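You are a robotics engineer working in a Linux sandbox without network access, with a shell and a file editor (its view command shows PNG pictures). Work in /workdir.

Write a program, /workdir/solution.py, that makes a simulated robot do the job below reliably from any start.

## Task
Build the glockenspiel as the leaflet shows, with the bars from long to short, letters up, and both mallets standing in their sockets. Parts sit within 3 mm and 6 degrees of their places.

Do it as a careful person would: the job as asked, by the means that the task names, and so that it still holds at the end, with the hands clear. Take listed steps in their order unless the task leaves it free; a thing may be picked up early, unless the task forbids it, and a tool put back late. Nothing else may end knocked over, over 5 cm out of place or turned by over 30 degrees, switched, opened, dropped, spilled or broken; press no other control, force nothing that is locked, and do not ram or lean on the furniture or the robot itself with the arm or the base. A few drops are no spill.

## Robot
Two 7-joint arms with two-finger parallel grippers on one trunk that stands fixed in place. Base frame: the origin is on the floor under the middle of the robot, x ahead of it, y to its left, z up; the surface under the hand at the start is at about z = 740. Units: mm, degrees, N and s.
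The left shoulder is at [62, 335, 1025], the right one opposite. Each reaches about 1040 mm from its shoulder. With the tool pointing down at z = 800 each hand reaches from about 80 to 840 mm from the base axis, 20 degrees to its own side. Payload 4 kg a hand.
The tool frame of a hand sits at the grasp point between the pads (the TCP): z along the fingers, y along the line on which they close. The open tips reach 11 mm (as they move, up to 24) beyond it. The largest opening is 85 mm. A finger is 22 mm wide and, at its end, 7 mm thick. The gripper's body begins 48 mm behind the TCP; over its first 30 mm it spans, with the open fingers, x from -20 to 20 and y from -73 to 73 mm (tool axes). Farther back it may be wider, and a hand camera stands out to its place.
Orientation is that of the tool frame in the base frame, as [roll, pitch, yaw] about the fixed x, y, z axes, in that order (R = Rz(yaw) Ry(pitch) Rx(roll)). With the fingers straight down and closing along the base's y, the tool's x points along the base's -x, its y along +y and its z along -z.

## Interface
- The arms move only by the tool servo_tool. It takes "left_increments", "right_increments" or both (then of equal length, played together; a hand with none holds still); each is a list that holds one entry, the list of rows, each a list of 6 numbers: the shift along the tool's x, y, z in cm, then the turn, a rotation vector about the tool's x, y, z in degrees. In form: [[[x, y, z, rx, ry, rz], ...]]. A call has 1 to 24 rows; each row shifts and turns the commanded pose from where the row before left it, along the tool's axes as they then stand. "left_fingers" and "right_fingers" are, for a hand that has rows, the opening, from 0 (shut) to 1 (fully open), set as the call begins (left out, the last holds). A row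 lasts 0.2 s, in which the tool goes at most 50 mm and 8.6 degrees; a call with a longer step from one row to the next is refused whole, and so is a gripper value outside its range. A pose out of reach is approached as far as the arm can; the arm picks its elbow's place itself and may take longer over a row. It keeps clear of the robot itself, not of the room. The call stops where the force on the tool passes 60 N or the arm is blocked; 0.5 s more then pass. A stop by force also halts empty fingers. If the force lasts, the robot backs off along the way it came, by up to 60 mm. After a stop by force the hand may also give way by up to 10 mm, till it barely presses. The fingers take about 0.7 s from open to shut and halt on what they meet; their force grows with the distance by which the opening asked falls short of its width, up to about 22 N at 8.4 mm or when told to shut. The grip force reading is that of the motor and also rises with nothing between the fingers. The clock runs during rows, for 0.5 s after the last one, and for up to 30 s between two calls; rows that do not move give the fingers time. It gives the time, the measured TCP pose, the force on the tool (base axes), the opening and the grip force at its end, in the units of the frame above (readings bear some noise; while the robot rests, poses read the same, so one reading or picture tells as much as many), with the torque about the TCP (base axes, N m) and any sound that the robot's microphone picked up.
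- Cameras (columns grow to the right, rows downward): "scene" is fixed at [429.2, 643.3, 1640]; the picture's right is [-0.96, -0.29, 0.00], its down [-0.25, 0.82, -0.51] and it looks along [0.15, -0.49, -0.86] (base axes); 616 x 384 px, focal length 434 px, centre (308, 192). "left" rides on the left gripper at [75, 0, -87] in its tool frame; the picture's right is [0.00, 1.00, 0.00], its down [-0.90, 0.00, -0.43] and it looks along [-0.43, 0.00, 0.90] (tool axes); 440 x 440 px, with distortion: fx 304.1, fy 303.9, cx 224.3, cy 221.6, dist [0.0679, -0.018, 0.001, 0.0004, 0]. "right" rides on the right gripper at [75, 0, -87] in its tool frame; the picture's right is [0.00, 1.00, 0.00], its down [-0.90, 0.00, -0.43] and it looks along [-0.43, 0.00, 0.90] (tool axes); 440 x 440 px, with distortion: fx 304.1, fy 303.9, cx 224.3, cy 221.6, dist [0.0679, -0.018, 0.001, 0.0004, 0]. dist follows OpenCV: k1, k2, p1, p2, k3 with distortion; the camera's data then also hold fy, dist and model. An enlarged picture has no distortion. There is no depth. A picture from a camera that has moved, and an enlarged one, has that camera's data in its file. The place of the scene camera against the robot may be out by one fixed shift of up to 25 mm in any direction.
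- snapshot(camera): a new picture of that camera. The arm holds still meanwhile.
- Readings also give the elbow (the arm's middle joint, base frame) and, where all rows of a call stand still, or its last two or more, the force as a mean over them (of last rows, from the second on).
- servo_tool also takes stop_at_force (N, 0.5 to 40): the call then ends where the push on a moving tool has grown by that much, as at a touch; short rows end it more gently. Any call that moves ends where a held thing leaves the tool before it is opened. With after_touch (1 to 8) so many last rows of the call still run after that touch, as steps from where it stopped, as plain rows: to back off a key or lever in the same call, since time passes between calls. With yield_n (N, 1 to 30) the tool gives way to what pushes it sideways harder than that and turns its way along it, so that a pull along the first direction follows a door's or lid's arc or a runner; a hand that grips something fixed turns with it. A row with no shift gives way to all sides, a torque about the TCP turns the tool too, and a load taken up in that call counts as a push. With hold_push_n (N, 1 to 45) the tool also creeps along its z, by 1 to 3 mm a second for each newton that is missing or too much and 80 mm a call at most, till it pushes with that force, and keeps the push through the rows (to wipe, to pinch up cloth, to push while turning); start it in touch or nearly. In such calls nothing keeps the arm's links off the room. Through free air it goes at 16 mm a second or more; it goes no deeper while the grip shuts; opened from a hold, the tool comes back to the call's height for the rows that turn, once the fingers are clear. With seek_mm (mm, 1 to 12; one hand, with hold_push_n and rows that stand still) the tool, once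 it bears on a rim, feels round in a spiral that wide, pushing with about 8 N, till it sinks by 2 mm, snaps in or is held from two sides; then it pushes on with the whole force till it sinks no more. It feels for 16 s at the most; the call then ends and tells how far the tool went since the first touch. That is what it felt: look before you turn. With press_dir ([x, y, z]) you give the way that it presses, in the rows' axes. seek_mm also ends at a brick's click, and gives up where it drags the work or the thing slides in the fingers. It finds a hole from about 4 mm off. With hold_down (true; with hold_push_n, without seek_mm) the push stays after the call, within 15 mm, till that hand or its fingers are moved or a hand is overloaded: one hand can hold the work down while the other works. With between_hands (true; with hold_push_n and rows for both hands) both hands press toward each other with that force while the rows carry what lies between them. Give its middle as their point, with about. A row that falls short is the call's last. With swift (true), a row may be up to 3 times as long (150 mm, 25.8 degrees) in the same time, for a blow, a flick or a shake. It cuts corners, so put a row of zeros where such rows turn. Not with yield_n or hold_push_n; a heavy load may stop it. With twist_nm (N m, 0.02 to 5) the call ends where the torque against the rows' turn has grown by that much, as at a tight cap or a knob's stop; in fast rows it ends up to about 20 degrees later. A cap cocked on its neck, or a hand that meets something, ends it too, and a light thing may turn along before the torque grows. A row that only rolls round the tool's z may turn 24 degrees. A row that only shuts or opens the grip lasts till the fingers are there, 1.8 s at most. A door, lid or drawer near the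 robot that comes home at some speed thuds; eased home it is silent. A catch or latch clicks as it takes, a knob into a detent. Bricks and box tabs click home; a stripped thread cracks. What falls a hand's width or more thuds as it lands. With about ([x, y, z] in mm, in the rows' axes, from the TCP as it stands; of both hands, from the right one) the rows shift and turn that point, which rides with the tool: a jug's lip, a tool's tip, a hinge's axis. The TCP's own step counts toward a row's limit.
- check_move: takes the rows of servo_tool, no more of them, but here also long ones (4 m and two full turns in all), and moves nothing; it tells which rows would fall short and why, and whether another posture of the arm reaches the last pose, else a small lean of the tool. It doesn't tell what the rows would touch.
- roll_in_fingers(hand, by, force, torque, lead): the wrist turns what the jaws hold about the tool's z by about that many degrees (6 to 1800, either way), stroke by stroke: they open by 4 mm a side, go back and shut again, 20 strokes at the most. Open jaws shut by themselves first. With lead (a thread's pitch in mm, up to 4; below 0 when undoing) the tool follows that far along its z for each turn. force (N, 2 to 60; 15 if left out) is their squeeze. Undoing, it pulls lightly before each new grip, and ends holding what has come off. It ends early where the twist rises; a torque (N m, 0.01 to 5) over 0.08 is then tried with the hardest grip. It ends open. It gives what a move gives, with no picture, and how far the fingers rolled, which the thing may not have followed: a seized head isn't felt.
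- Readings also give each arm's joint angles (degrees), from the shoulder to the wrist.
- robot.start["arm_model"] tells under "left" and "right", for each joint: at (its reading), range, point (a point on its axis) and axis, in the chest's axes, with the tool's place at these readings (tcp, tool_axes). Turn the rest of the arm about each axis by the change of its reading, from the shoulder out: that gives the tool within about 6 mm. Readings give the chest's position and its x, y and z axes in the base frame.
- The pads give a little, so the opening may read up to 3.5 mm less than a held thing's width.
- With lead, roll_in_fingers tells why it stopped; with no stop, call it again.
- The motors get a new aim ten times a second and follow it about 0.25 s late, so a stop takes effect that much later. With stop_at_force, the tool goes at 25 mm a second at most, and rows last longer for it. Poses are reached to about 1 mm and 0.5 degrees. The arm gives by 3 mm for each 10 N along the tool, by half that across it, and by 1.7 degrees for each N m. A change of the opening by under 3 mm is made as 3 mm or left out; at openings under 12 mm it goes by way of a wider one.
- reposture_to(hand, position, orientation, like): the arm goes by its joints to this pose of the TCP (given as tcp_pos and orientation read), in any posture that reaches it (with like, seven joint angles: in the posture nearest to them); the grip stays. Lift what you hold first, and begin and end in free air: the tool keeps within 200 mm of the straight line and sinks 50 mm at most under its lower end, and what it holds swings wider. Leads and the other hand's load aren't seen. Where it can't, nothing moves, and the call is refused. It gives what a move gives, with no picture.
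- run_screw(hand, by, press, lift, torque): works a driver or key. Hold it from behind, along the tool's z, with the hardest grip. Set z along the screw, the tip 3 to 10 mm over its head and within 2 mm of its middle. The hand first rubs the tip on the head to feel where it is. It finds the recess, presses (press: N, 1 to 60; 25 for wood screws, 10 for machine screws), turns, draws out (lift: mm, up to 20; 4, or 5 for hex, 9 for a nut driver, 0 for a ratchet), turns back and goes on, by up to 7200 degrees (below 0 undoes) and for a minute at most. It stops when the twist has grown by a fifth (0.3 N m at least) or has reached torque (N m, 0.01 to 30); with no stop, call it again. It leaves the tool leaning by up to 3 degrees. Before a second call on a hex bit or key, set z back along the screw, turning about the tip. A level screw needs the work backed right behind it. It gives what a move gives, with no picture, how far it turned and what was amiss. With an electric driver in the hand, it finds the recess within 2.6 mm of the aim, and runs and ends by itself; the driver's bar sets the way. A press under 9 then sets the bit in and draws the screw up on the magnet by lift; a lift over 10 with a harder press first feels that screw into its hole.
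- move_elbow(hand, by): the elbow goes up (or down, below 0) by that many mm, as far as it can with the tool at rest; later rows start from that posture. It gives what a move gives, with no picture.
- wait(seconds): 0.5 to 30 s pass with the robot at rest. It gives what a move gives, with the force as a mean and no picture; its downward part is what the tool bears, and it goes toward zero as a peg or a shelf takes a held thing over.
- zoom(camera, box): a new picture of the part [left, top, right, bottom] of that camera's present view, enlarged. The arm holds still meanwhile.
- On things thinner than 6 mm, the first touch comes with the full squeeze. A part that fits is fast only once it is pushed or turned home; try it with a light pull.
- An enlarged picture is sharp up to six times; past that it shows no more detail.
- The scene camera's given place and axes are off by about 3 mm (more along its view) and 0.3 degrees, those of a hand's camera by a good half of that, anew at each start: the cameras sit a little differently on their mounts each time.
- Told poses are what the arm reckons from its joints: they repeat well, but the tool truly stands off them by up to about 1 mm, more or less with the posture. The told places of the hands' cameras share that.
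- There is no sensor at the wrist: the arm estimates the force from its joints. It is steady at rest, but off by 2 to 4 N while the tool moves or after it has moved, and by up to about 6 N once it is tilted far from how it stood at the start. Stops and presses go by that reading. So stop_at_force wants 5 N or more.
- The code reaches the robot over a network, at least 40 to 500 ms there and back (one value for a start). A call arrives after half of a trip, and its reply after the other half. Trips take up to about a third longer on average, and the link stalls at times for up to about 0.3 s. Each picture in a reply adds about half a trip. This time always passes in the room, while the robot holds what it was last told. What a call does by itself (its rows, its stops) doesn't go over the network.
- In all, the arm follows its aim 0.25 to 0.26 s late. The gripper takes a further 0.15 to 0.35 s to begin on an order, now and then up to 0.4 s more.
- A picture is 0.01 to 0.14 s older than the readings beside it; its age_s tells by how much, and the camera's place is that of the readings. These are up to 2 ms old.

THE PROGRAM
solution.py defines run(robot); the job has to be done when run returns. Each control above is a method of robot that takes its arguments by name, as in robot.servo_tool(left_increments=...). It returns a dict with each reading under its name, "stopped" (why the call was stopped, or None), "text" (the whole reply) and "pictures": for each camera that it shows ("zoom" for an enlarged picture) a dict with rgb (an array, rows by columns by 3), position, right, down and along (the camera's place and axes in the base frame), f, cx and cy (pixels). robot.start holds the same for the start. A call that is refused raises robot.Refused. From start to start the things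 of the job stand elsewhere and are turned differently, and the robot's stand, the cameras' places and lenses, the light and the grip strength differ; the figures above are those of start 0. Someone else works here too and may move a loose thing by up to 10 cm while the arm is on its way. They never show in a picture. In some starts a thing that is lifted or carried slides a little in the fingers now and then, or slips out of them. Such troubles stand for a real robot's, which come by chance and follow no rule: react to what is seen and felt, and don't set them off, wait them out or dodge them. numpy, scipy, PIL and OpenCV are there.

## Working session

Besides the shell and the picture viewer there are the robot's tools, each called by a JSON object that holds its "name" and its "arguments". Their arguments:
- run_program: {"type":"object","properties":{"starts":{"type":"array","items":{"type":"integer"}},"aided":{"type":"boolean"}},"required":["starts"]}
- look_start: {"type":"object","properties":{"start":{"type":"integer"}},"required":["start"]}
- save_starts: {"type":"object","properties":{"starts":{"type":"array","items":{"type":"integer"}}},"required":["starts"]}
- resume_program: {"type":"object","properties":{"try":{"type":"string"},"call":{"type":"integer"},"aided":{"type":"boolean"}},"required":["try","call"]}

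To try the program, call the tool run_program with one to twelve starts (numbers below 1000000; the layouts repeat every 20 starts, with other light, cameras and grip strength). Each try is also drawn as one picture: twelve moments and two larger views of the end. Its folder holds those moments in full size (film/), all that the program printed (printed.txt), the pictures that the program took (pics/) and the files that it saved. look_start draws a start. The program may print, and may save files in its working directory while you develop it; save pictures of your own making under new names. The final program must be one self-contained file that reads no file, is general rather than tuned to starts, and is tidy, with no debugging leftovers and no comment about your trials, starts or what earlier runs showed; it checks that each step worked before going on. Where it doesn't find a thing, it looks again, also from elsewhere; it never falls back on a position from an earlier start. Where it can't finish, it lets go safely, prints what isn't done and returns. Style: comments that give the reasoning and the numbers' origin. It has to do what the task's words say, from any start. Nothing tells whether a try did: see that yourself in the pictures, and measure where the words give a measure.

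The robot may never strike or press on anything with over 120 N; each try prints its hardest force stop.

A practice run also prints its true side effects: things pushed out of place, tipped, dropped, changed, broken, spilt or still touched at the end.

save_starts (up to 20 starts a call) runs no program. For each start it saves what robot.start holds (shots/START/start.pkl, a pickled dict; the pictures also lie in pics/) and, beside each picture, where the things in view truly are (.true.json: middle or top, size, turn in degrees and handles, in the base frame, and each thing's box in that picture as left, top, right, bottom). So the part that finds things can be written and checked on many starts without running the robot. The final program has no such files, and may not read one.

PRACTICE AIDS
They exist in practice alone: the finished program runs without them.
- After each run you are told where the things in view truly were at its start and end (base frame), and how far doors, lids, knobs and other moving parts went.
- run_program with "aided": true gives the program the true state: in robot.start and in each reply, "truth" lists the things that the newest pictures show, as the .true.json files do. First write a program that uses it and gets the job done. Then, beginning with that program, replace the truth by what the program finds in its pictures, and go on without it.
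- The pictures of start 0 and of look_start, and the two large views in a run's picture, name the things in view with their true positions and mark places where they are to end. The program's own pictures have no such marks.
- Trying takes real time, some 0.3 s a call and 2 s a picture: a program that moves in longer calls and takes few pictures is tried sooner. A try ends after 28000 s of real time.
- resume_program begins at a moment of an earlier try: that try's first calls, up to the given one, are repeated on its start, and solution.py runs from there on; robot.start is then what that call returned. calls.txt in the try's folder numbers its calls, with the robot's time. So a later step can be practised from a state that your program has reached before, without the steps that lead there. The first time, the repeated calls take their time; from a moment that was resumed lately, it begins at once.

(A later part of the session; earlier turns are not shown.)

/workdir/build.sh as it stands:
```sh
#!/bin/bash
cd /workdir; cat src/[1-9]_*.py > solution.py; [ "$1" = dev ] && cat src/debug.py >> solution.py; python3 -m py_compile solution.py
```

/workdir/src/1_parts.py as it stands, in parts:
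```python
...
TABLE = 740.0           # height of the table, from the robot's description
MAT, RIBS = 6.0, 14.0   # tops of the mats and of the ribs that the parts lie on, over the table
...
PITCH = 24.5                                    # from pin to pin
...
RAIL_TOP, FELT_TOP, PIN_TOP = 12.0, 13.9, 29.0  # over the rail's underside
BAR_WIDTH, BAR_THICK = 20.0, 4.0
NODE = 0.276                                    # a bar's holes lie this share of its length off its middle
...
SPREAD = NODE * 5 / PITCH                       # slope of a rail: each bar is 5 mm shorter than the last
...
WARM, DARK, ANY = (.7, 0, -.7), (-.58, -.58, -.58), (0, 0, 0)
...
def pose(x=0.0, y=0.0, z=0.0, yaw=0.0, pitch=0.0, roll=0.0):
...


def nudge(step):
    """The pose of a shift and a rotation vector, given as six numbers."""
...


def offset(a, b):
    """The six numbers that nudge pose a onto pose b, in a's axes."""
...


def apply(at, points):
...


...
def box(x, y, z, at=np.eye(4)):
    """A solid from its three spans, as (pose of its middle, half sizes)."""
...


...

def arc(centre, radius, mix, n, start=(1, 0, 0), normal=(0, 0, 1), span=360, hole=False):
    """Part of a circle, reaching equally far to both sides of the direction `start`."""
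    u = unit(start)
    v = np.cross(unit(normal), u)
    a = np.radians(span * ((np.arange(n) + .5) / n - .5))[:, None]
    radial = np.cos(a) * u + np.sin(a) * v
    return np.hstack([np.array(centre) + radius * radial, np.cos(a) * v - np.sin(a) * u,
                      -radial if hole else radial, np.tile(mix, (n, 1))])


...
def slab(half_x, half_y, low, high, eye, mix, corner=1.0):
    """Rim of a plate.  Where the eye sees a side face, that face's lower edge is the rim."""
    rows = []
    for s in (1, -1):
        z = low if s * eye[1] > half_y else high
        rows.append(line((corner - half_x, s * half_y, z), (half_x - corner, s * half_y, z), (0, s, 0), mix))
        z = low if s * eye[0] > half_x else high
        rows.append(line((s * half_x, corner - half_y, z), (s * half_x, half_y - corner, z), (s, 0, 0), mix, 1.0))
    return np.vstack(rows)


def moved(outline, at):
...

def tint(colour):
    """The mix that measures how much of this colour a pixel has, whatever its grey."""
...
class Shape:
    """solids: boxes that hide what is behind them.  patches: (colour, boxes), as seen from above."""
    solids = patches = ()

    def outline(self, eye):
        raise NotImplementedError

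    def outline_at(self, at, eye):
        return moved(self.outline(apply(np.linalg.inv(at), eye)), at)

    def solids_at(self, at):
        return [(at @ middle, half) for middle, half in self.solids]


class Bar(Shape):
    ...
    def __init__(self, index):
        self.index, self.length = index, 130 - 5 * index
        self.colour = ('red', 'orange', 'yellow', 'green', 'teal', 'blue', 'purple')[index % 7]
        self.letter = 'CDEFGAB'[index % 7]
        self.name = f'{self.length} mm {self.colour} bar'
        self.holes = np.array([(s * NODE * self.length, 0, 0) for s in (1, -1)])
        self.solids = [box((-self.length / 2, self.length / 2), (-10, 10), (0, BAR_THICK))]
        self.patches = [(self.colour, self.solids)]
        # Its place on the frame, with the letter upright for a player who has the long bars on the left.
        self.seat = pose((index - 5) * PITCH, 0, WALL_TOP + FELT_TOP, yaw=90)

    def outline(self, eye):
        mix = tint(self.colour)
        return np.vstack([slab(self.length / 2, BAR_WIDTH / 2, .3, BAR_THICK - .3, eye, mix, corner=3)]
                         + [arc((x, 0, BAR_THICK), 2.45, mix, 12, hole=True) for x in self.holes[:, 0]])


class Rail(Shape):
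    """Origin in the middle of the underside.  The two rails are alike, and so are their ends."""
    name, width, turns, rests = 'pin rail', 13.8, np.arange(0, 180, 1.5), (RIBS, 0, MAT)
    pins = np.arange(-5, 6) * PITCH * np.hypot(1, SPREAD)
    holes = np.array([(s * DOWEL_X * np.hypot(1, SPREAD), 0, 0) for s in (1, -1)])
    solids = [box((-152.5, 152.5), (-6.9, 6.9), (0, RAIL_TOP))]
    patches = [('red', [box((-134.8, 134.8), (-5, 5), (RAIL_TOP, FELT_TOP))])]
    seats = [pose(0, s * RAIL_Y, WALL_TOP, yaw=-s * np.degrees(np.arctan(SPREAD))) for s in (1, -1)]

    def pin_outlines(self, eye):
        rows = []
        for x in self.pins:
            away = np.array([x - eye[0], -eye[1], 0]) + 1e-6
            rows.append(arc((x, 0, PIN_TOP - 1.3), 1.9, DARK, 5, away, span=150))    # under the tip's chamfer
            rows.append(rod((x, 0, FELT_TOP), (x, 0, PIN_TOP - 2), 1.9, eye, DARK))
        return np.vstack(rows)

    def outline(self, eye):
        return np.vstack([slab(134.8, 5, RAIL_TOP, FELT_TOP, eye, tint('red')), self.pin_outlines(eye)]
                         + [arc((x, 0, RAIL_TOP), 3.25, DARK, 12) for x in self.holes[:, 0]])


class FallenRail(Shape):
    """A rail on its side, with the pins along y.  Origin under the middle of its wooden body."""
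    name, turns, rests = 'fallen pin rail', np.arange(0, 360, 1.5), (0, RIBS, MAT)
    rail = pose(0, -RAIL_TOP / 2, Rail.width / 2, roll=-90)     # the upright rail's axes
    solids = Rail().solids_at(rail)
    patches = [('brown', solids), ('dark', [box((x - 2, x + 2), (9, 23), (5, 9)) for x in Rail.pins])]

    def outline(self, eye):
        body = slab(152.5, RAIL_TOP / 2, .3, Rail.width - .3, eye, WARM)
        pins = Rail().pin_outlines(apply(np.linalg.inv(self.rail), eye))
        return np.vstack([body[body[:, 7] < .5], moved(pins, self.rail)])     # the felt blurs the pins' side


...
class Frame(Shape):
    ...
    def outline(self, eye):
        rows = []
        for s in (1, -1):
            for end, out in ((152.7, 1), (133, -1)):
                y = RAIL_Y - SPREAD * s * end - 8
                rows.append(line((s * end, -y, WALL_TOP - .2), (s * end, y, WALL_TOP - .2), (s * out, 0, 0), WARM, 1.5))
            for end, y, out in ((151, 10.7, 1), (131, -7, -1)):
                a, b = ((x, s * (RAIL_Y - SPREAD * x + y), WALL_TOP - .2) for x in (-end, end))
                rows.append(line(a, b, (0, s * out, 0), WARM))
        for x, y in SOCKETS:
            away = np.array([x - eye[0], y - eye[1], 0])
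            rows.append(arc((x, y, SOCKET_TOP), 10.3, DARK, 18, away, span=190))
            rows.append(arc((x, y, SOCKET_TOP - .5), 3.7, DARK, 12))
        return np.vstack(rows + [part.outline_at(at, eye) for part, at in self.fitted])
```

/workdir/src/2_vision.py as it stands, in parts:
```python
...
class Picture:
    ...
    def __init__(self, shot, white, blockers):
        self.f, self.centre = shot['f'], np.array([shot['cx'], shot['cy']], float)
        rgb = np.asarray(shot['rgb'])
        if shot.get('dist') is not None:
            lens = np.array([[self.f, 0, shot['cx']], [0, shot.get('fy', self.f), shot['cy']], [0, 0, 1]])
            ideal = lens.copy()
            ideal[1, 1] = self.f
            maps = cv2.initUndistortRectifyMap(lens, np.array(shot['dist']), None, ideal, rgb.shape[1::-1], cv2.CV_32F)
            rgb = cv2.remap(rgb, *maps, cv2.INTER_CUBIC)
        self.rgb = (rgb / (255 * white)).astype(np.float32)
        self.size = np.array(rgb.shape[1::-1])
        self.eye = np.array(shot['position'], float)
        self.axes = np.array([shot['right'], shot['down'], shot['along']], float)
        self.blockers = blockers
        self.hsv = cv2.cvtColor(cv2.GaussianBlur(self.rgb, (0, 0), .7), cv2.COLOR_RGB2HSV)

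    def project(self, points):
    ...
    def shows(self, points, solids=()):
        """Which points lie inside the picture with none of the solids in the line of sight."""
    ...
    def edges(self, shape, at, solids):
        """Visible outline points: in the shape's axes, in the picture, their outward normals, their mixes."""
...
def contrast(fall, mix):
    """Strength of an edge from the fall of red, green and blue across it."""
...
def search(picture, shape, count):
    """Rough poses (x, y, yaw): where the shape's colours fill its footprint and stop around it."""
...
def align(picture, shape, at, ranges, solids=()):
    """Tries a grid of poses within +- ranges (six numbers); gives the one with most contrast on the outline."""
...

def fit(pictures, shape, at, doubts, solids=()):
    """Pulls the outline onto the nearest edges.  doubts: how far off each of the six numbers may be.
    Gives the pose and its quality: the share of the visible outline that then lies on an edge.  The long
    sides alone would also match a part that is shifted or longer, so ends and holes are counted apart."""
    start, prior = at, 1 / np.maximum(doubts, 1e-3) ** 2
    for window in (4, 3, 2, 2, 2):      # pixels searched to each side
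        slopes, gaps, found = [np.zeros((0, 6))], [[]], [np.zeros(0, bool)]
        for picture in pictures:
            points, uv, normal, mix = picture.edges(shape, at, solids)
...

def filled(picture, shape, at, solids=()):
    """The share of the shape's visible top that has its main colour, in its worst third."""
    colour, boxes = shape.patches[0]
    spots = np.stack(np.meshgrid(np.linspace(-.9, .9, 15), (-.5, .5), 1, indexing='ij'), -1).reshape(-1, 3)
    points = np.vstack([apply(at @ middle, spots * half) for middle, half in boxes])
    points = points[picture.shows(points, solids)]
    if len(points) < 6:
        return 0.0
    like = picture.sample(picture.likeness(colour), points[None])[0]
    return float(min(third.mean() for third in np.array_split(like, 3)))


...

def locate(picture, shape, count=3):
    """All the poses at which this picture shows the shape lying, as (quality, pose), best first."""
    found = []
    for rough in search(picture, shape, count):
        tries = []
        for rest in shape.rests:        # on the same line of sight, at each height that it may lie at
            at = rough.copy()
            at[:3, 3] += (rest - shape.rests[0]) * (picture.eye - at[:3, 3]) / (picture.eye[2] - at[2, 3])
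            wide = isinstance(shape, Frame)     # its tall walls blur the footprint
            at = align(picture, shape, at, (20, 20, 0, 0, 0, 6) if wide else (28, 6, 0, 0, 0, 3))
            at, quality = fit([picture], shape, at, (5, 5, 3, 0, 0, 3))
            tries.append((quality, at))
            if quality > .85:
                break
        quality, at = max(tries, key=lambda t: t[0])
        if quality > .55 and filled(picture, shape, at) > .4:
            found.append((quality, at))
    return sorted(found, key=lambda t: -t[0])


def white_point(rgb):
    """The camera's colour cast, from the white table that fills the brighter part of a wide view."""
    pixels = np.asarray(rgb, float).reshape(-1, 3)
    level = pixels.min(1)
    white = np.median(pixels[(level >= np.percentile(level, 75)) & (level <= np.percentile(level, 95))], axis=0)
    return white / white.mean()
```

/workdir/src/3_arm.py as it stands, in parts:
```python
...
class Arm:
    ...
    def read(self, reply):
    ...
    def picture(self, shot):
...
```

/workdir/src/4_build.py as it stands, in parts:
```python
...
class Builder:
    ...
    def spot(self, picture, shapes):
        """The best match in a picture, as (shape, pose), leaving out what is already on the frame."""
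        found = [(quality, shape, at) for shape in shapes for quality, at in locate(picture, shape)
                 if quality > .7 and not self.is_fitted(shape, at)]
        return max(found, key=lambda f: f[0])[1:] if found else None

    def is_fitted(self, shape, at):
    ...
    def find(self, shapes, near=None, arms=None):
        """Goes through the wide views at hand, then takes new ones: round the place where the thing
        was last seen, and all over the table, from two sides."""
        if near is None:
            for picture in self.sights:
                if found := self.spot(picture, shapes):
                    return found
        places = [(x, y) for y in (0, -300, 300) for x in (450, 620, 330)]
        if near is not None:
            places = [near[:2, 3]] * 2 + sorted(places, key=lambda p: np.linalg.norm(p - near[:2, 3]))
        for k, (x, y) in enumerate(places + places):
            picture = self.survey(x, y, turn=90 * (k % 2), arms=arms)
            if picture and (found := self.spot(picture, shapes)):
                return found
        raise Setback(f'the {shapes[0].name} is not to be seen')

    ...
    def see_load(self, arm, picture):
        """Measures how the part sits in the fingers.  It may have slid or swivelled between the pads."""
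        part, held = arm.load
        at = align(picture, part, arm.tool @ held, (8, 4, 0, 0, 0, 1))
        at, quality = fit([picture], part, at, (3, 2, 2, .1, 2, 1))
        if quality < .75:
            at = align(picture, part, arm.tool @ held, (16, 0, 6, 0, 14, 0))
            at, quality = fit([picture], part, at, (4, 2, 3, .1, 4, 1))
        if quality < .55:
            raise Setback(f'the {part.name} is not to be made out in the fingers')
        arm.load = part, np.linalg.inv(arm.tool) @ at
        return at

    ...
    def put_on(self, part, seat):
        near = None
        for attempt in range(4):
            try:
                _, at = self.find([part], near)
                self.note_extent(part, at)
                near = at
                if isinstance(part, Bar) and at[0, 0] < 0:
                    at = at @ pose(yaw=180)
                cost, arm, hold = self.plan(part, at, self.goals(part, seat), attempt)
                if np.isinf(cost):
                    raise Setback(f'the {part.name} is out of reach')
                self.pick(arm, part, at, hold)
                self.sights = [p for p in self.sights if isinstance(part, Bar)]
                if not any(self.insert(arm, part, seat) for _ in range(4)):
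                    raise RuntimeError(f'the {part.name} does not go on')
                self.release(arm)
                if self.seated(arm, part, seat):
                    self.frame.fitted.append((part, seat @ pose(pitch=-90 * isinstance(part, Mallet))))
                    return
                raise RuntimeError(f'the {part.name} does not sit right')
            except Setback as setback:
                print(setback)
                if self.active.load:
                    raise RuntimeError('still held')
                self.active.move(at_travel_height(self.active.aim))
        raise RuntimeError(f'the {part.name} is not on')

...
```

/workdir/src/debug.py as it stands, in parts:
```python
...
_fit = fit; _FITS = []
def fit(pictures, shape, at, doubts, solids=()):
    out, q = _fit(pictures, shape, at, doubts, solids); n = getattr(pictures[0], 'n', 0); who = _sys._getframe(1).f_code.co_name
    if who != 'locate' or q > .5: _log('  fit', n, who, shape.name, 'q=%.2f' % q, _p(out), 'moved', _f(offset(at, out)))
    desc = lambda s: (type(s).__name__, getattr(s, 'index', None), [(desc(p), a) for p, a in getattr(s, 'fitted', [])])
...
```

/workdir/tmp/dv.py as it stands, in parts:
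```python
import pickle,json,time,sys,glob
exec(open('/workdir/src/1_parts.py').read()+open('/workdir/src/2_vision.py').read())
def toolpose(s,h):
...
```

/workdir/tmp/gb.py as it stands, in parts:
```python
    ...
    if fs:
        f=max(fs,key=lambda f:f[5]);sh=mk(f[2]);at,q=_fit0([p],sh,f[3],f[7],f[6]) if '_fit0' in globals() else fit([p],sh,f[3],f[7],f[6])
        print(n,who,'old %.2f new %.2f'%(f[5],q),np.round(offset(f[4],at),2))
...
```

View /workdir/tmp/a.png

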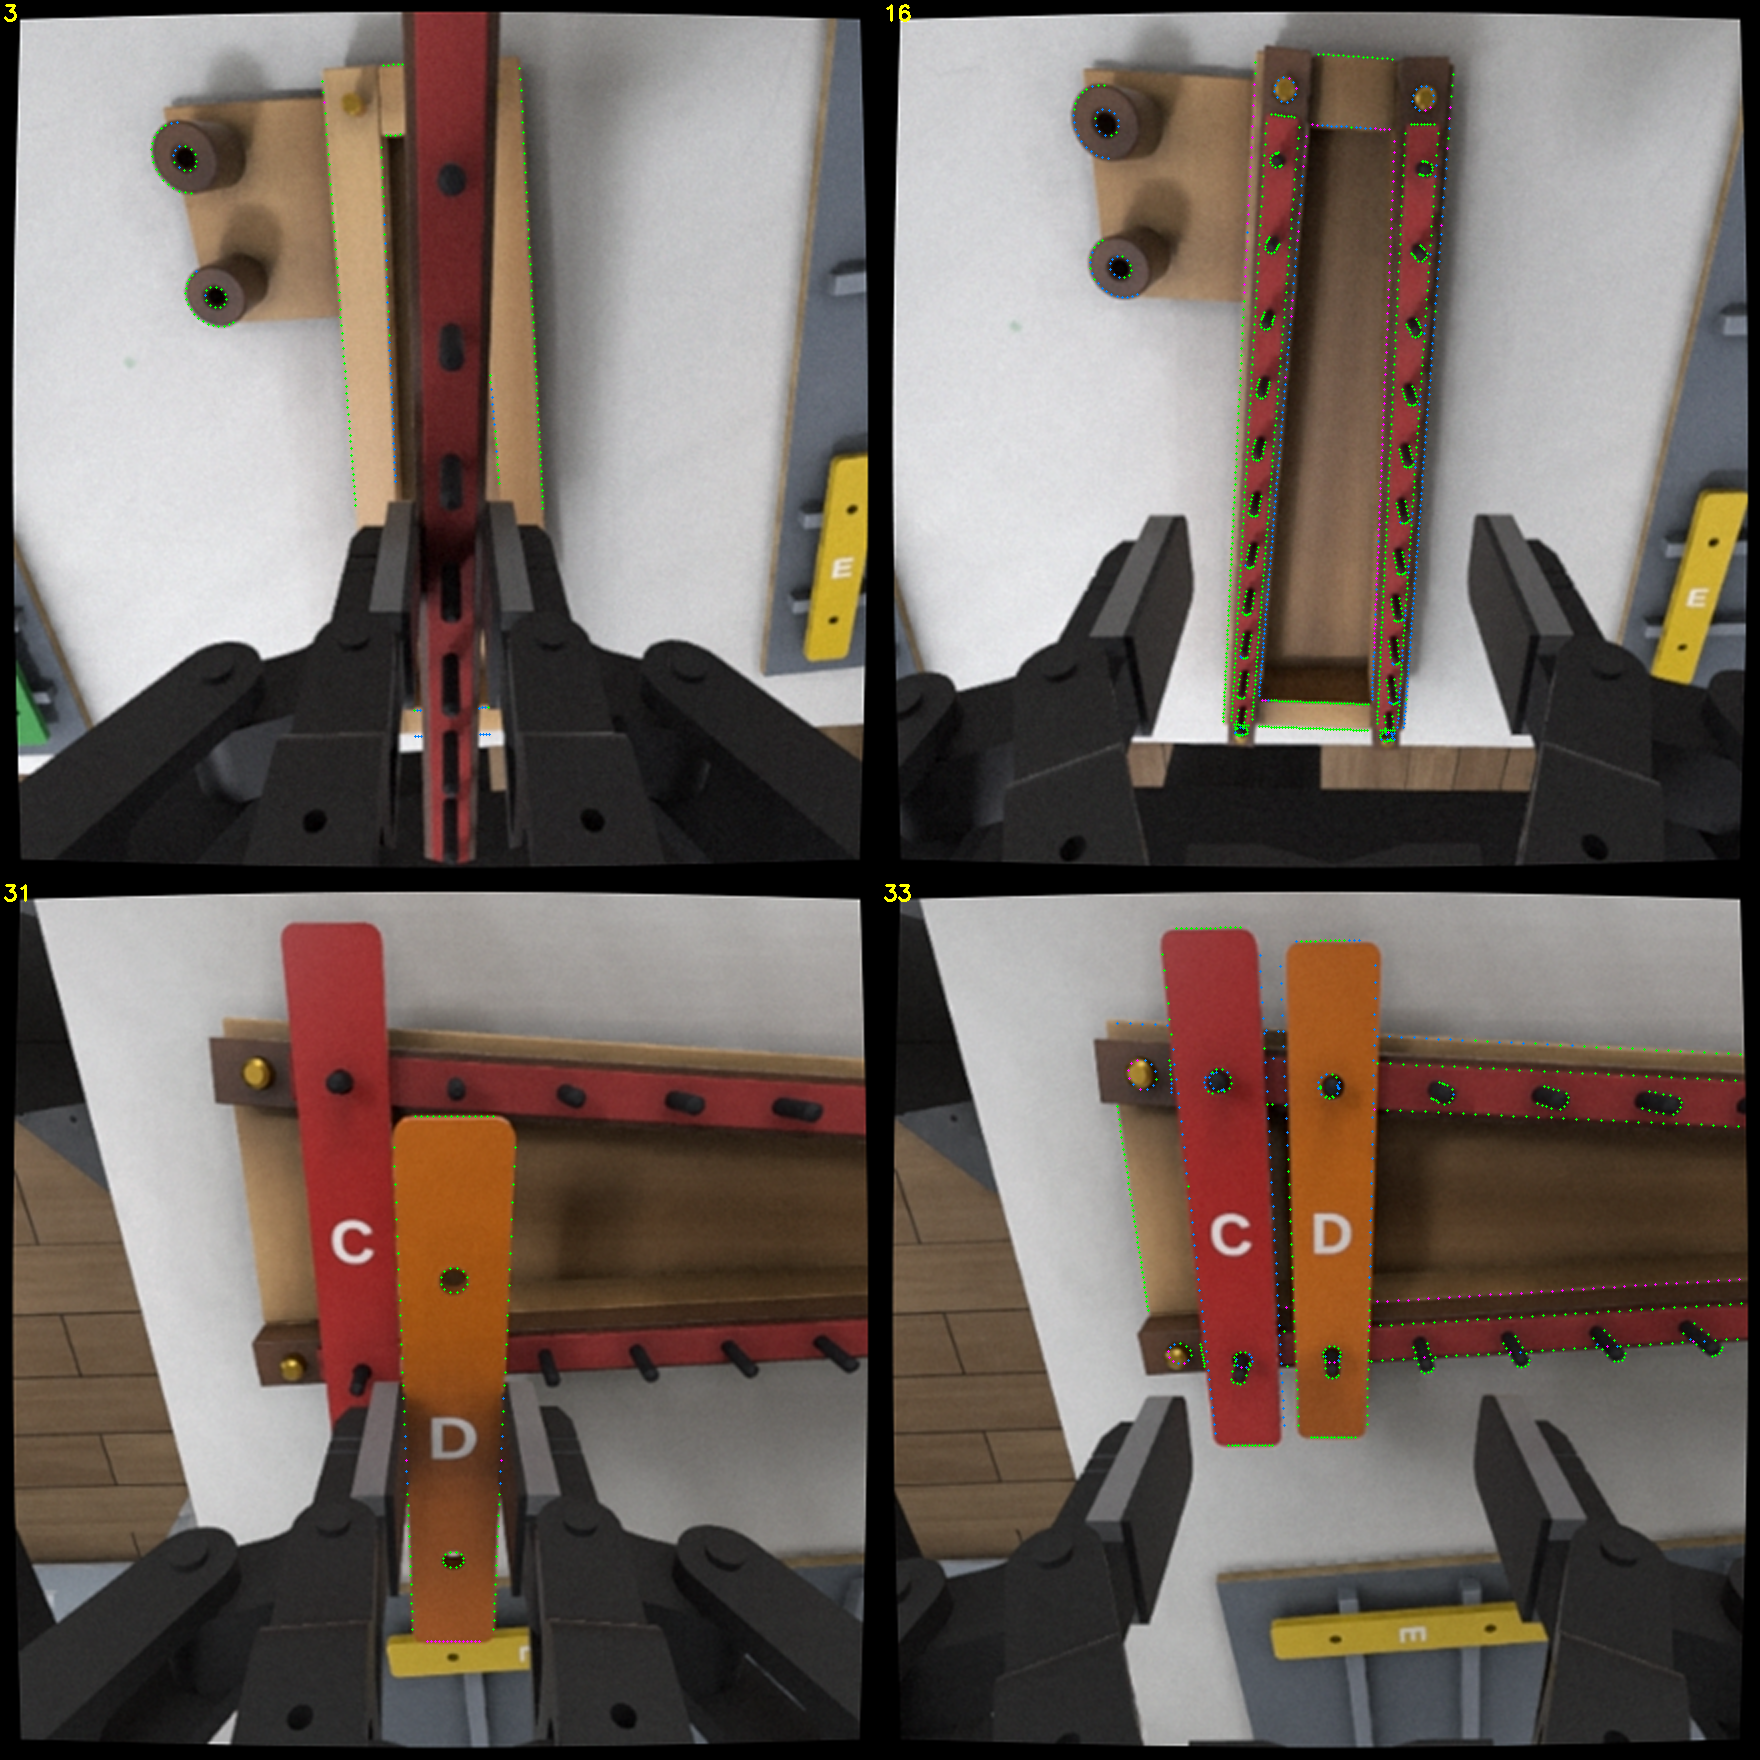

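```bash
cd /workdir; python3 - <<'E'
p='src/1_parts.py'; s=open(p).read()
s=s.replace('''    def outline_at(self, at, eye):
        return moved(self.outline(apply(np.linalg.inv(at), eye)), at)
''','''    def outline_at(self, at, eye, fitted=False):
        """Once a part is fitted, pins fill its holes and hide their rims."""
        rims = [] if fitted else [arc((x, 0, self.hole_top), self.hole_radius, self.hole_mix, 12) for x, _, _ in self.holes]
        return moved(np.vstack([self.outline(apply(np.linalg.inv(at), eye)), *rims]), at)
''')
s=s.replace("    solids = patches = ()\n","    solids = patches = holes = ()\n")
s=s.replace('''        self.holes = np.array([(s * NODE * self.length, 0, 0) for s in (1, -1)])
''','''        self.holes = np.array([(s * NODE * self.length, 0, 0) for s in (1, -1)])
        self.hole_top, self.hole_radius, self.hole_mix = BAR_THICK, 2.45, -tint(self.colour)
''')
s=s.replace('''        mix = tint(self.colour)
        return np.vstack([slab(self.length / 2, BAR_WIDTH / 2, .3, BAR_THICK - .3, eye, mix, corner=3)]
                         + [arc((x, 0, BAR_THICK), 2.45, mix, 12, hole=True) for x in self.holes[:, 0]])
''','''        return slab(self.length / 2, BAR_WIDTH / 2, .3, BAR_THICK - .3, eye, tint(self.colour), corner=3)
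''')
s=s.replace('''    solids = [box((-152.5, 152.5), (-6.9, 6.9), (0, RAIL_TOP))]
''','''    hole_top, hole_radius, hole_mix = RAIL_TOP, 3.25, DARK
    solids = [box((-152.5, 152.5), (-6.9, 6.9), (0, RAIL_TOP))]
''')
s=s.replace('''        return np.vstack([slab(134.8, 5, RAIL_TOP, FELT_TOP, eye, tint('red')), self.pin_outlines(eye)]
                         + [arc((x, 0, RAIL_TOP), 3.25, DARK, 12) for x in self.holes[:, 0]])
''','''        return np.vstack([slab(134.8, 5, RAIL_TOP, FELT_TOP, eye, tint('red')), self.pin_outlines(eye)])
''')
s=s.replace('''def arc(centre, radius, mix, n, start=(1, 0, 0), normal=(0, 0, 1), span=360, hole=False):''','''def arc(centre, radius, mix, n, start=(1, 0, 0), normal=(0, 0, 1), span=360):''')
s=s.replace('''    return np.hstack([np.array(centre) + radius * radial, np.cos(a) * v - np.sin(a) * u,
                      -radial if hole else radial, np.tile(mix, (n, 1))])''','''    return np.hstack([np.array(centre) + radius * radial, np.cos(a) * v - np.sin(a) * u, radial, np.tile(mix, (n, 1))])''')
s=s.replace('''        for s in (1, -1):
            for end, out in ((152.7, 1), (133, -1)):''','''        for s, bare in ((1, len(self.fitted) < 1), (-1, len(self.fitted) < 2)):
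            for end, out in ((152.7, 1), (133, -1)):''')
s=s.replace("for end, y, out in ((151, 10.7, 1), (131, -7, -1)):","for end, y, out in ((151, 10.7, 1), (131, -7, -1))[:1 + bare]:      # a rail covers the inner edge")
s=s.replace("[part.outline_at(at, eye) for part, at in self.fitted]","[part.outline_at(at, eye, fitted=True) for part, at in self.fitted]")
open(p,'w').write(s)

p='src/2_vision.py'; s=open(p).read()
a=s.index("def fit("); b=s.index("def filled(")
s=s[:a]+'''def fit(picture, shape, at, doubts, solids=()):
    """Pulls the outline onto the nearest edges.  doubts: how far off each of the six numbers may be.
    Gives the pose and its quality: the share of the visible outline that then lies on an edge.  The long
    sides alone would also match a part that is shifted or longer, so ends and holes are counted apart."""
    start, prior = at, 1 / np.maximum(doubts, 1e-3) ** 2
    soft = cv2.GaussianBlur(picture.rgb, (0, 0), .6)
    for window in (4, 3, 2.5, 2.5, 2.5):    # pixels searched to each side
        points, uv, normal, mix = picture.edges(shape, at, solids)
        if len(points) < 25:
            return start, 0.0
        ticks = np.arange(-window - 1, window + 1.01, .25)
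        profile = cv2.remap(soft, np.float32(uv[:, None] + normal[:, None] * ticks[:, None]), None, cv2.INTER_CUBIC)
        strength, ticks = contrast(profile[:, :-8] - profile[:, 8:], mix[:, None]), ticks[4:-4]
        peak = strength.argmax(1)
        found = (strength.max(1) > .025) & (peak > 0) & (peak < len(ticks) - 1)     # stands out from the grain
        before, top, after = (strength[np.arange(len(peak)), np.clip(peak + k, 0, len(ticks) - 1)] for k in (-1, 0, 1))
        gaps = ticks[peak] + .125 * (after - before) / np.maximum(2 * top - before - after, 1e-6)
        slopes = np.transpose([((picture.project(apply(at @ nudge(step), points)) - uv) * normal).sum(1) / .01
                               for step in np.eye(6) * .01])
        step = np.zeros(6)
        for _ in range(8):      # stray edges lose their weight; neighbours err together, so each counts as 1 pixel
            weights = found / (1 + ((gaps - slopes @ step) / (window / 5)) ** 2)
            step = np.linalg.solve(slopes.T * weights @ slopes + np.diag(prior),
                                   slopes.T * weights @ gaps - prior * offset(start, at))
        at = at @ nudge(step)
    play = .5 * np.hypot(slopes[:, 0], slopes[:, 1])        # half a millimetre, in pixels
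    good = found & (np.abs(gaps - slopes @ step) < .5 + play)
    crosswise = np.abs(slopes[:, 0]) > np.abs(slopes[:, 1])
    return at, float(min(good[kind].sum() / max(kind.sum(), 8) for kind in (crosswise, ~crosswise)))


def refine(picture, shape, at, ranges, doubts, solids=()):
    """Grid search, then fit.  A row of pins also matches one pin farther on, so that is tried too."""
    shifts = (0, PITCH, -PITCH) if shape.pinned else (0,)
    return max((fit(picture, shape, align(picture, shape, at @ pose(x), ranges, solids), doubts, solids) for x in shifts),
               key=lambda found: found[1])


'''+s[b:]
a=s.index("def locate("); b=s.index("def white_point(")
s=s[:a]+'''def locate(picture, shape, count=3):
    """All the poses at which this picture shows the shape lying, as (quality, pose), best first."""
    found = []
    for rough in search(picture, shape, count):
        tries = []
        for rest in shape.rests:        # on the same line of sight, at each height that it may lie at
            at = rough.copy()
            at[:3, 3] += (rest - shape.rests[0]) * (picture.eye - at[:3, 3]) / (picture.eye[2] - at[2, 3])
            wide = isinstance(shape, Frame)     # its tall walls blur the footprint
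            tries.append(refine(picture, shape, at, (20, 20, 0, 0, 0, 6) if wide else (14, 6, 0, 0, 0, 3), (5, 5, 3, 0, 0, 3)))
            if tries[-1][1] > .85:
                break
        at, quality = max(tries, key=lambda t: t[1])
        outline = shape.outline_at(at, picture.eye)[:, :3]
        in_view = picture.shows(outline).mean() > (.9 if isinstance(shape, Bar) else .6)    # a bar's length tells which it is
        if quality > .55 and in_view and filled(picture, shape, at) > .4:
            found.append((quality, at))
    return sorted(found, key=lambda t: -t[0])


'''+s[b:]
s=s.replace("        self.blockers = blockers\n","        self.blockers = blockers\n        self.stale = []         # places that this picture shows a part at, which has since gone\n")
open(p,'w').write(s)
p='src/1_parts.py'; s=open(p).read()
s=s.replace("    solids = patches = holes = ()\n","    solids = patches = holes = ()\n    pinned = False\n")
s=s.replace("    pins = np.arange(-5, 6) * PITCH * np.hypot(1, SPREAD)\n","    pins, pinned = np.arange(-5, 6) * PITCH * np.hypot(1, SPREAD), True\n")
s=s.replace("    name, turns, rests = 'fallen pin rail', np.arange(0, 360, 1.5), (0, RIBS, MAT)\n","    name, turns, rests, pinned = 'fallen pin rail', np.arange(0, 360, 1.5), (0, RIBS, MAT), True\n")
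open(p,'w').write(s)

p='src/4_build.py'; s=open(p).read()
s=s.replace("fit([picture], ","fit(picture, ")
s=s.replace("""                 if quality > .7 and not self.is_fitted(shape, at)]""","""                 if quality > .7 and not self.is_fitted(shape, at)
                 and all(np.linalg.norm((gone - at)[:2, 3]) > 15 for gone in picture.stale)]""")
s=s.replace("""        if near is not None:
            places =""","""        places.sort(key=lambda p: sum(picture.shows(np.array([(*p, TABLE)]))[0] for picture in self.sights))
        if near is not None:
            places =""")
s=s.replace("""        seen, quality = fit(picture, part, align(picture, part, at, (9, 9, 0, 0, 0, 3)), (4, 4, 4, 0, 0, 2))
""","""        seen, quality = refine(picture, part, at, (9, 9, 0, 0, 0, 3), (4, 4, 4, 0, 0, 2))
        for sight in self.sights:
            sight.stale.append(at)
""")
s=s.replace("                self.sights = [p for p in self.sights if isinstance(part, Bar)]\n","")
open(p,'w').write(s)
p='src/debug.py'; s=open(p).read()
s=s.replace("def fit(pictures, shape,","def fit(picture, shape,").replace("_fit(pictures,","_fit(picture,").replace("getattr(pictures[0], 'n', 0); who = _sys._getframe(1).f_code.co_name","getattr(picture, 'n', 0); fr = _sys._getframe(1)\n    while fr.f_code.co_name in ('refine', '<genexpr>', '<listcomp>'): fr = fr.f_back\n    who = fr.f_code.co_name")
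open(p,'w').write(s)
E
sed -i 's/fit(\[p\],/fit(p,/g' tmp/gb.py
cat tmp/t1.py; ./build.sh dev; python3 tmp/gb.py 9 2 2 3 16 31:see_load 33 12 26 28 31
```

```text
exec(open('/workdir/tmp/dv.py').read())
for i in map(int,sys.argv[1:]):
    T=json.load(open(f'shots/{i}/pics/000_scene.true.json'))['things'];t0=time.time();out=[]
    for h in('left','right'):
        pic=startpic(i,h)
        for sh in ([Bar(k) for k in range(11) if k!=2] if h=='left' else [Frame(),Rail(),FallenRail(),Mallet(),Bar(2)]):
            res=locate(pic,sh)
            tt=[t for t in T if (t['size'][1]==sh.length if isinstance(sh,Bar) else sh.name.split()[-1] in t['name'])]
            c={Bar:(0,0,2),Rail:(0,0,14.5),Frame:(0,22.6,23),Mallet:(-12.8,0,0),FallenRail:(0,8.5,7)}[type(sh)]
            s=type(sh).__name__[:2]+str(getattr(sh,'index',''))+':'
            for q,at in res:
                e=min((apply(at,c)-t['centre'] for t in tt),key=np.linalg.norm)
                s+=' %.2f/%.0f'%(q,np.linalg.norm(e))
                if isinstance(sh,Bar): s+='+-0'[[1,-1,0].index(letter_side(pic,sh,at)*np.sign(at[0,0]))]
            out.append(s)
    print(i,'%.0fs'%(time.time()-t0),' | '.join(out),flush=True)
3 see_frame old 0.67 new 0.75 [ 0.02 -0.03 -0.05  0.   -0.    0.02]
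16 see_frame old 0.64 new 0.82 [ 0.01  0.    0.03  0.   -0.   -0.01]
31 see_load old 0.68 new 0.68 [-0.   -0.   -0.    0.    0.03 -0.  ]
33 see_frame old 0.54 new 0.83 [ 0.04 -0.04  0.03 -0.    0.   -0.06]
12 see_frame old 0.73 new 0.81 [ 0.01  0.    0.01  0.    0.   -0.  ]
26 see_frame old 0.81 new 0.95 [-0.01  0.01  0.01  0.   -0.    0.01]
28 see_frame old 0.74 new 0.92 [-0.02 -0.01  0.04  0.    0.   -0.02]
31 see_frame old 0.71 new 0.86 [-0.01 -0.01  0.01  0.   -0.   -0.03]
```

{"name": "run_program", "arguments": {"starts": [12]}}

```text
start 12: the program ran to its end; ended at 65 s after 39 calls; force stops 0; side effects: none; picture: runs/010_start12/film.png
truly, at the start (base frame, mm): glockenspiel frame middle [501.0, -58.0, 763.0], turned -2.0 degrees; pin rail middle [516.0, -313.0, 768.0], turned 3.0 degrees; pin rail middle [519.0, -363.0, 768.0], turned 3.0 degrees; long red chime bar middle [570.0, 260.0, 756.0], turned -93.0 degrees; long orange chime bar middle [406.0, 268.0, 756.0], turned -93.0 degrees; long yellow chime bar middle [431.0, -265.0, 756.0], turned -87.0 degrees; long green chime bar middle [401.0, 169.0, 756.0], turned -93.0 degrees; teal chime bar middle [575.0, 360.0, 756.0], turned -93.0 degrees; blue chime bar middle [411.0, 368.0, 756.0], turned -93.0 degrees; purple chime bar middle [565.0, 160.0, 756.0], turned -93.0 degrees; short red chime bar middle [404.0, 219.0, 756.0], turned -93.0 degrees; short orange chime bar middle [573.0, 310.0, 756.0], turned -93.0 degrees; short yellow chime bar middle [409.0, 318.0, 756.0], turned -93.0 degrees; short green chime bar middle [568.0, 210.0, 756.0], turned -93.0 degrees; wooden mallet middle [519.0, -415.0, 757.0], turned -87.0 degrees; wooden mallet middle [522.0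, -460.0, 757.0], turned -87.0 degrees
truly, at the end (base frame, mm): glockenspiel frame middle [500.0, -57.0, 763.0], turned -2.0 degrees; pin rail middle [516.0, -313.0, 768.0], turned 3.0 degrees; pin rail middle [501.0, -50.0, 796.0], turned -5.0 degrees; long red chime bar middle [570.0, 260.0, 756.0], turned -93.0 degrees; long orange chime bar middle [406.0, 268.0, 756.0], turned -93.0 degrees; long yellow chime bar middle [431.0, -265.0, 756.0], turned -87.0 degrees; long green chime bar middle [401.0, 169.0, 756.0], turned -93.0 degrees; teal chime bar middle [575.0, 360.0, 756.0], turned -93.0 degrees; blue chime bar middle [411.0, 368.0, 756.0], turned -93.0 degrees; purple chime bar middle [565.0, 160.0, 756.0], turned -93.0 degrees; short red chime bar middle [404.0, 219.0, 756.0], turned -93.0 degrees; short orange chime bar middle [573.0, 310.0, 756.0], turned -93.0 degrees; short yellow chime bar middle [409.0, 318.0, 756.0], turned -93.0 degrees; short green chime bar middle [568.0, 210.0, 756.0], turned -93.0 degrees; wooden mallet middle [519.0, -415.0, 757.0], turned -87.0 degrees; wooden mallet middle [522.0, -460.0, 757.0], turned -87.0 degrees
~~~~~~^^
  File "solution.py", line 990, in build
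    self.put_on(Rail(), seat)
    ~~~~~~~~~~~^^^^^^^^^^^^^^
  File "solution.py", line 1040, in g
    _log('>>', name, *[getattr(x, 'name', getattr(x, 'side', '')) for x in a]); r = f(self, *a, **k)
                                                                                    ~^^^^^^^^^^^^^^^
  File "solution.py", line 975, in put_on
    raise RuntimeError(f'the {part.name} does not sit right')
RuntimeError: the pin rail does not sit right
```

```bash
cd /workdir; cat > tmp/lg.sh <<'E'
#!/bin/bash
# lg.sh run from to : compact log
d=$(ls -d /workdir/runs/$(printf %03d $1)_*); awk -v a=${2:-0} -v b=${3:-99999} '$1>=a && $1<=b' $d/log.txt | grep -v -e locate -e '>> see_load' | sed 's/ q \[[-0-9, ]*\]//' | cut -c1-${4:-190}
E
chmod +x tmp/lg.sh; tmp/lg.sh 10 30; python3 tmp/gb.py 10 2 2 3 4:see_load 5 6:see_load 7 8:see_load
```

```text
   30 servo 8 grip r 1 [519.0 -363.4 780.4|179.9 -0.2 3.2] lag [0.66 0.10 -0.35 -0.10 0.20 0.15] w 14.0 F [-0.4, 1.2, 2.1]  
   31 servo 9 move r 3 [517.8 -363.5 856.5|179.9 -0.2 3.2] lag [-0.55 0.13 -1.50 -0.10 0.20 0.15] w 14.0 F [0.4, 0.9, -1.0]  
   31 look 2 right [517.8 -363.5 856.5|179.9 -0.2 3.2] 14.0
   31   fit 2 see_load pin rail q=0.95 [517.5 -364.0 830.2|-0.1 -0.4 3.3] moved [0.37 0.11 0.08 0.03 -0.43 0.15]
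   31    held [-0.4 0.5 26.3|-180.0 0.2 -0.1] mount [-0.00 -0.00 -1.04]
   31 >> insert right pin rail 
   34 servo 11 move r 11 [550.5 -85.9 906.0|-179.9 0.1 -5.3] lag [0.24 -0.34 0.09 0.13 0.13 0.08] w 14.0 F [0.7, -0.2, -1.6]  
   34 look 3 right [550.5 -85.9 906.0|-179.9 0.1 -5.3] 14.0
   34   fit 3 see_load pin rail q=0.87 [549.9 -86.6 880.7|0.2 -0.2 -5.0] moved [0.50 -0.25 1.01 0.03 -0.12 0.16]
   34    held [-0.5 0.8 25.3|-179.9 0.3 -0.3] mount [-0.00 -0.46 -1.04]
   34   fit 3 see_frame frame q=0.76 [499.6 -80.1 741.1|-0.0 -0.0 -1.8] moved [-0.36 0.24 1.85 0.00 -0.00 0.09]
   36 servo 13 move r 4 [501.4 -50.4 823.1|180.0 0.2 -5.1] lag [0.19 0.06 -0.68 0.05 0.15 -0.19] w 14.0 F [0.6, 0.5, 0.5]  
   37 servo 14 creep r 1 [501.0 -50.5 819.4|179.7 0.6 -5.1] lag [-0.19 0.20 0.02 -0.25 -0.25 -0.19] w 14.0 F [0.0, -0.4, 0.8]  
   38 servo 15 creep r 1 [501.3 -50.4 817.8|179.8 0.5 -5.1] lag [-0.09 0.26 -0.38 -0.15 -0.15 -0.30] w 14.0 F [0.5, 0.8, -0.5]  
   40 servo 16 creep r 1 [501.0 -50.4 816.7|179.7 0.6 -5.6] lag [-0.37 0.37 -0.78 -0.24 -0.25 0.09] w 14.0 F [-0.1, 0.6, -0.5]  
   40 servo 17 creep r 1 [501.1 -50.4 816.9|179.8 0.5 -5.6] lag [-0.46 0.48 -0.98 -0.14 -0.15 0.28] w 14.0 F [-0.1, 0.6, -0.5]  
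   41 servo 18 creep r 1 [502.2 -50.0 816.7|179.8 0.6 -5.1] lag [0.50 0.08 -0.78 -0.14 -0.25 -0.04] w 14.0 F [0.1, 0.7, -1.1]  
   42 servo 19 creep r 1 [501.2 -50.4 816.5|179.8 0.5 -5.1] lag [0.05 0.36 -0.58 -0.15 -0.15 -0.15] w 14.0 F [0.4, 0.9, -1.4]  
   43 servo 20 creep r 1 [501.2 -50.4 816.4|179.7 0.6 -5.1] lag [0.01 0.44 -0.48 -0.25 -0.25 -0.26] w 14.0 F [0.4, 1.0, -1.5]  
   45 servo 21 feel r 16 [501.3 -49.8 812.6|179.7 0.2 -5.4] lag [-0.11 -0.03 -15.18 -0.24 0.15 -0.07] w 14.0 F [0.4, 0.3, 1.0] stopped in row 6 (right hand): the force on the tool changed by
   45 look 4 right [501.3 -49.8 812.6|179.7 0.2 -5.4] 14.0
   45   fit 4 see_load pin rail q=0.98 [501.0 -50.1 786.8|-0.2 -0.5 -5.5] moved [0.28 0.09 -0.53 0.02 -0.38 0.13]
   45    held [-0.2 0.2 25.8|-179.9 0.7 0.1] mount [-0.00 -0.46 -1.04]
   47 servo 23 move r 1 [501.4 -50.0 842.8|-179.9 0.5 -5.4] lag [0.12 0.19 -0.20 0.16 -0.15 0.02] w 14.0 F [-0.5, 0.3, -1.0]  
   47 << insert False
   47 >> insert right pin rail 
   48 servo 24 move r 5 [549.6 -84.5 908.0|179.9 0.9 -4.8] lag [-0.36 0.16 -0.55 -0.03 -0.17 -0.12] w 14.0 F [-0.3, 1.5, -3.2]  
   48 look 5 right [549.6 -84.5 908.0|179.9 0.9 -4.8] 14.0
   48   fit 5 see_load pin rail q=0.95 [548.6 -84.8 882.4|-0.0 0.1 -4.8] moved [0.20 -0.14 0.18 0.02 -0.04 0.05]
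   48    held [-0.6 0.3 25.7|-179.9 0.8 0.0] mount [-0.00 -0.46 -1.04]
   48   fit 5 see_frame frame q=0.72 [499.3 -80.0 741.3|-0.0 -0.0 -1.8] moved [-0.36 0.05 0.20 0.00 -0.00 -0.02]
   50 servo 26 move r 4 [500.9 -51.2 823.2|179.9 0.9 -4.8] lag [-0.21 0.43 -0.23 -0.02 -0.13 -0.18] w 14.0 F [0.8, 0.0, -0.7]  
   52 servo 27 creep r 1 [500.8 -51.1 820.3|179.9 0.9 -4.8] lag [-0.32 0.34 -0.33 -0.02 -0.13 -0.18] w 14.0 F [0.0, -0.3, -0.6]  
   52 servo 28 creep r 1 [500.7 -51.0 817.5|179.9 0.9 -5.3] lag [-0.64 0.45 0.48 -0.01 -0.13 0.21] w 14.0 F [0.4, 0.1, -0.7]  
   53 servo 29 creep r 1 [501.6 -50.6 816.5|179.9 0.9 -5.3] lag [-0.07 0.13 -0.03 -0.01 -0.13 0.40] w 14.0 F [-0.2, 0.2, -1.1]  
   54 servo 30 creep r 1 [501.6 -50.7 816.5|179.9 0.9 -4.8] lag [0.17 0.10 -0.03 -0.01 -0.13 0.09] w 14.0 F [0.0, 0.7, -1.0]  
   55 servo 31 creep r 1 [501.5 -50.6 816.4|179.9 0.9 -4.8] lag [0.30 -0.07 0.07 -0.01 -0.13 -0.02] w 14.0 F [0.0, 0.7, -1.1]  
   56 servo 32 creep r 1 [500.6 -51.3 816.3|179.9 0.9 -4.8] lag [-0.37 0.58 0.18 -0.02 -0.13 -0.13] w 14.0 F [0.3, 2.5, -1.9]  
   57 servo 33 creep r 1 [501.7 -50.5 816.6|179.9 0.9 -5.3] lag [0.33 0.02 -0.13 -0.01 -0.13 0.26] w 14.0 F [-0.3, 0.7, -1.5]  
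   60 servo 34 feel r 16 [501.7 -50.6 807.5|179.9 1.3 -5.3] lag [0.49 -0.06 -9.54 -0.01 -0.53 0.45] w 14.0 F [0.0, -0.6, 2.3] stopped in row 10 (right hand): the force on the tool changed by
   60 look 6 right [501.7 -50.6 807.5|179.9 1.3 -5.3] 14.0
   60   fit 6 see_load pin rail q=0.98 [500.4 -50.7 781.7|0.0 1.2 -5.2] moved [-0.08 0.17 -0.15 0.01 0.69 0.13]
   60    held [-0.7 0.1 25.8|-179.9 0.1 -0.1] mount [-0.00 -0.46 -1.04]
   60 << insert True
   62 servo 36 grip r 1 [501.6 -50.5 807.6|179.9 1.2 -5.3] lag [-0.11 -0.09 -0.10 -0.00 0.10 0.00] w 24.1 F [-1.6, 0.0, -0.7]  
   63 servo 37 move r 1 [500.8 -50.4 827.9|179.7 0.7 -4.8] lag [-0.92 -0.12 -0.38 -0.21 0.60 -0.50] w 24.1 F [1.3, -0.8, -0.4]  
   63 >> seated right pin rail 
   64 servo 38 move r 3 [548.9 -84.7 918.8|179.9 0.9 -5.0] lag [-1.51 0.25 -1.19 0.04 0.28 -0.20] w 59.9 F [2.0, 0.2, -1.4]  
   64 look 7 right [548.9 -84.7 918.8|179.9 0.9 -5.0] 59.9
   64   fit 7 see_frame frame q=0.54 [499.5 -79.6 739.3|-0.0 -0.0 -1.6] moved [0.26 -0.96 -1.98 -0.00 -0.00 0.19]
   64   fit 7 seated pin rail q=0.64 [500.8 -49.0 776.3|1.7 -0.6 -5.6] moved [0.48 2.07 4.46 1.74 -0.60 -0.61]
   64 << seated False
   64 PRINT ~~~~~~^^
   64 real 79.78090238571167
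3 see_frame old 0.76 new 0.76 [-0.02  0.01  0.05 -0.    0.   -0.01]
4 see_load old 0.98 new 0.98 [-0.03  0.   -0.    0.    0.02 -0.  ]
5 see_frame old 0.72 new 0.71 [-0.   -0.    0.01  0.   -0.    0.  ]
6 see_load old 0.98 new 0.98 [-0.01  0.   -0.01  0.    0.01 -0.  ]
7 see_frame old 0.54 new 0.54 [-0.    0.    0.01  0.   -0.   -0.  ]Traceback (most recent call last):
  File "/workdir/tmp/gb.py", line 13, in <module>
    p=getpic(d,n);im=overlay(p,[],sc)
  File "<string>", line 4, in getpic
FileNotFoundError: [Errno 2] No such file or directory: '/workdir/runs/010_start12/p008.pkl'
```

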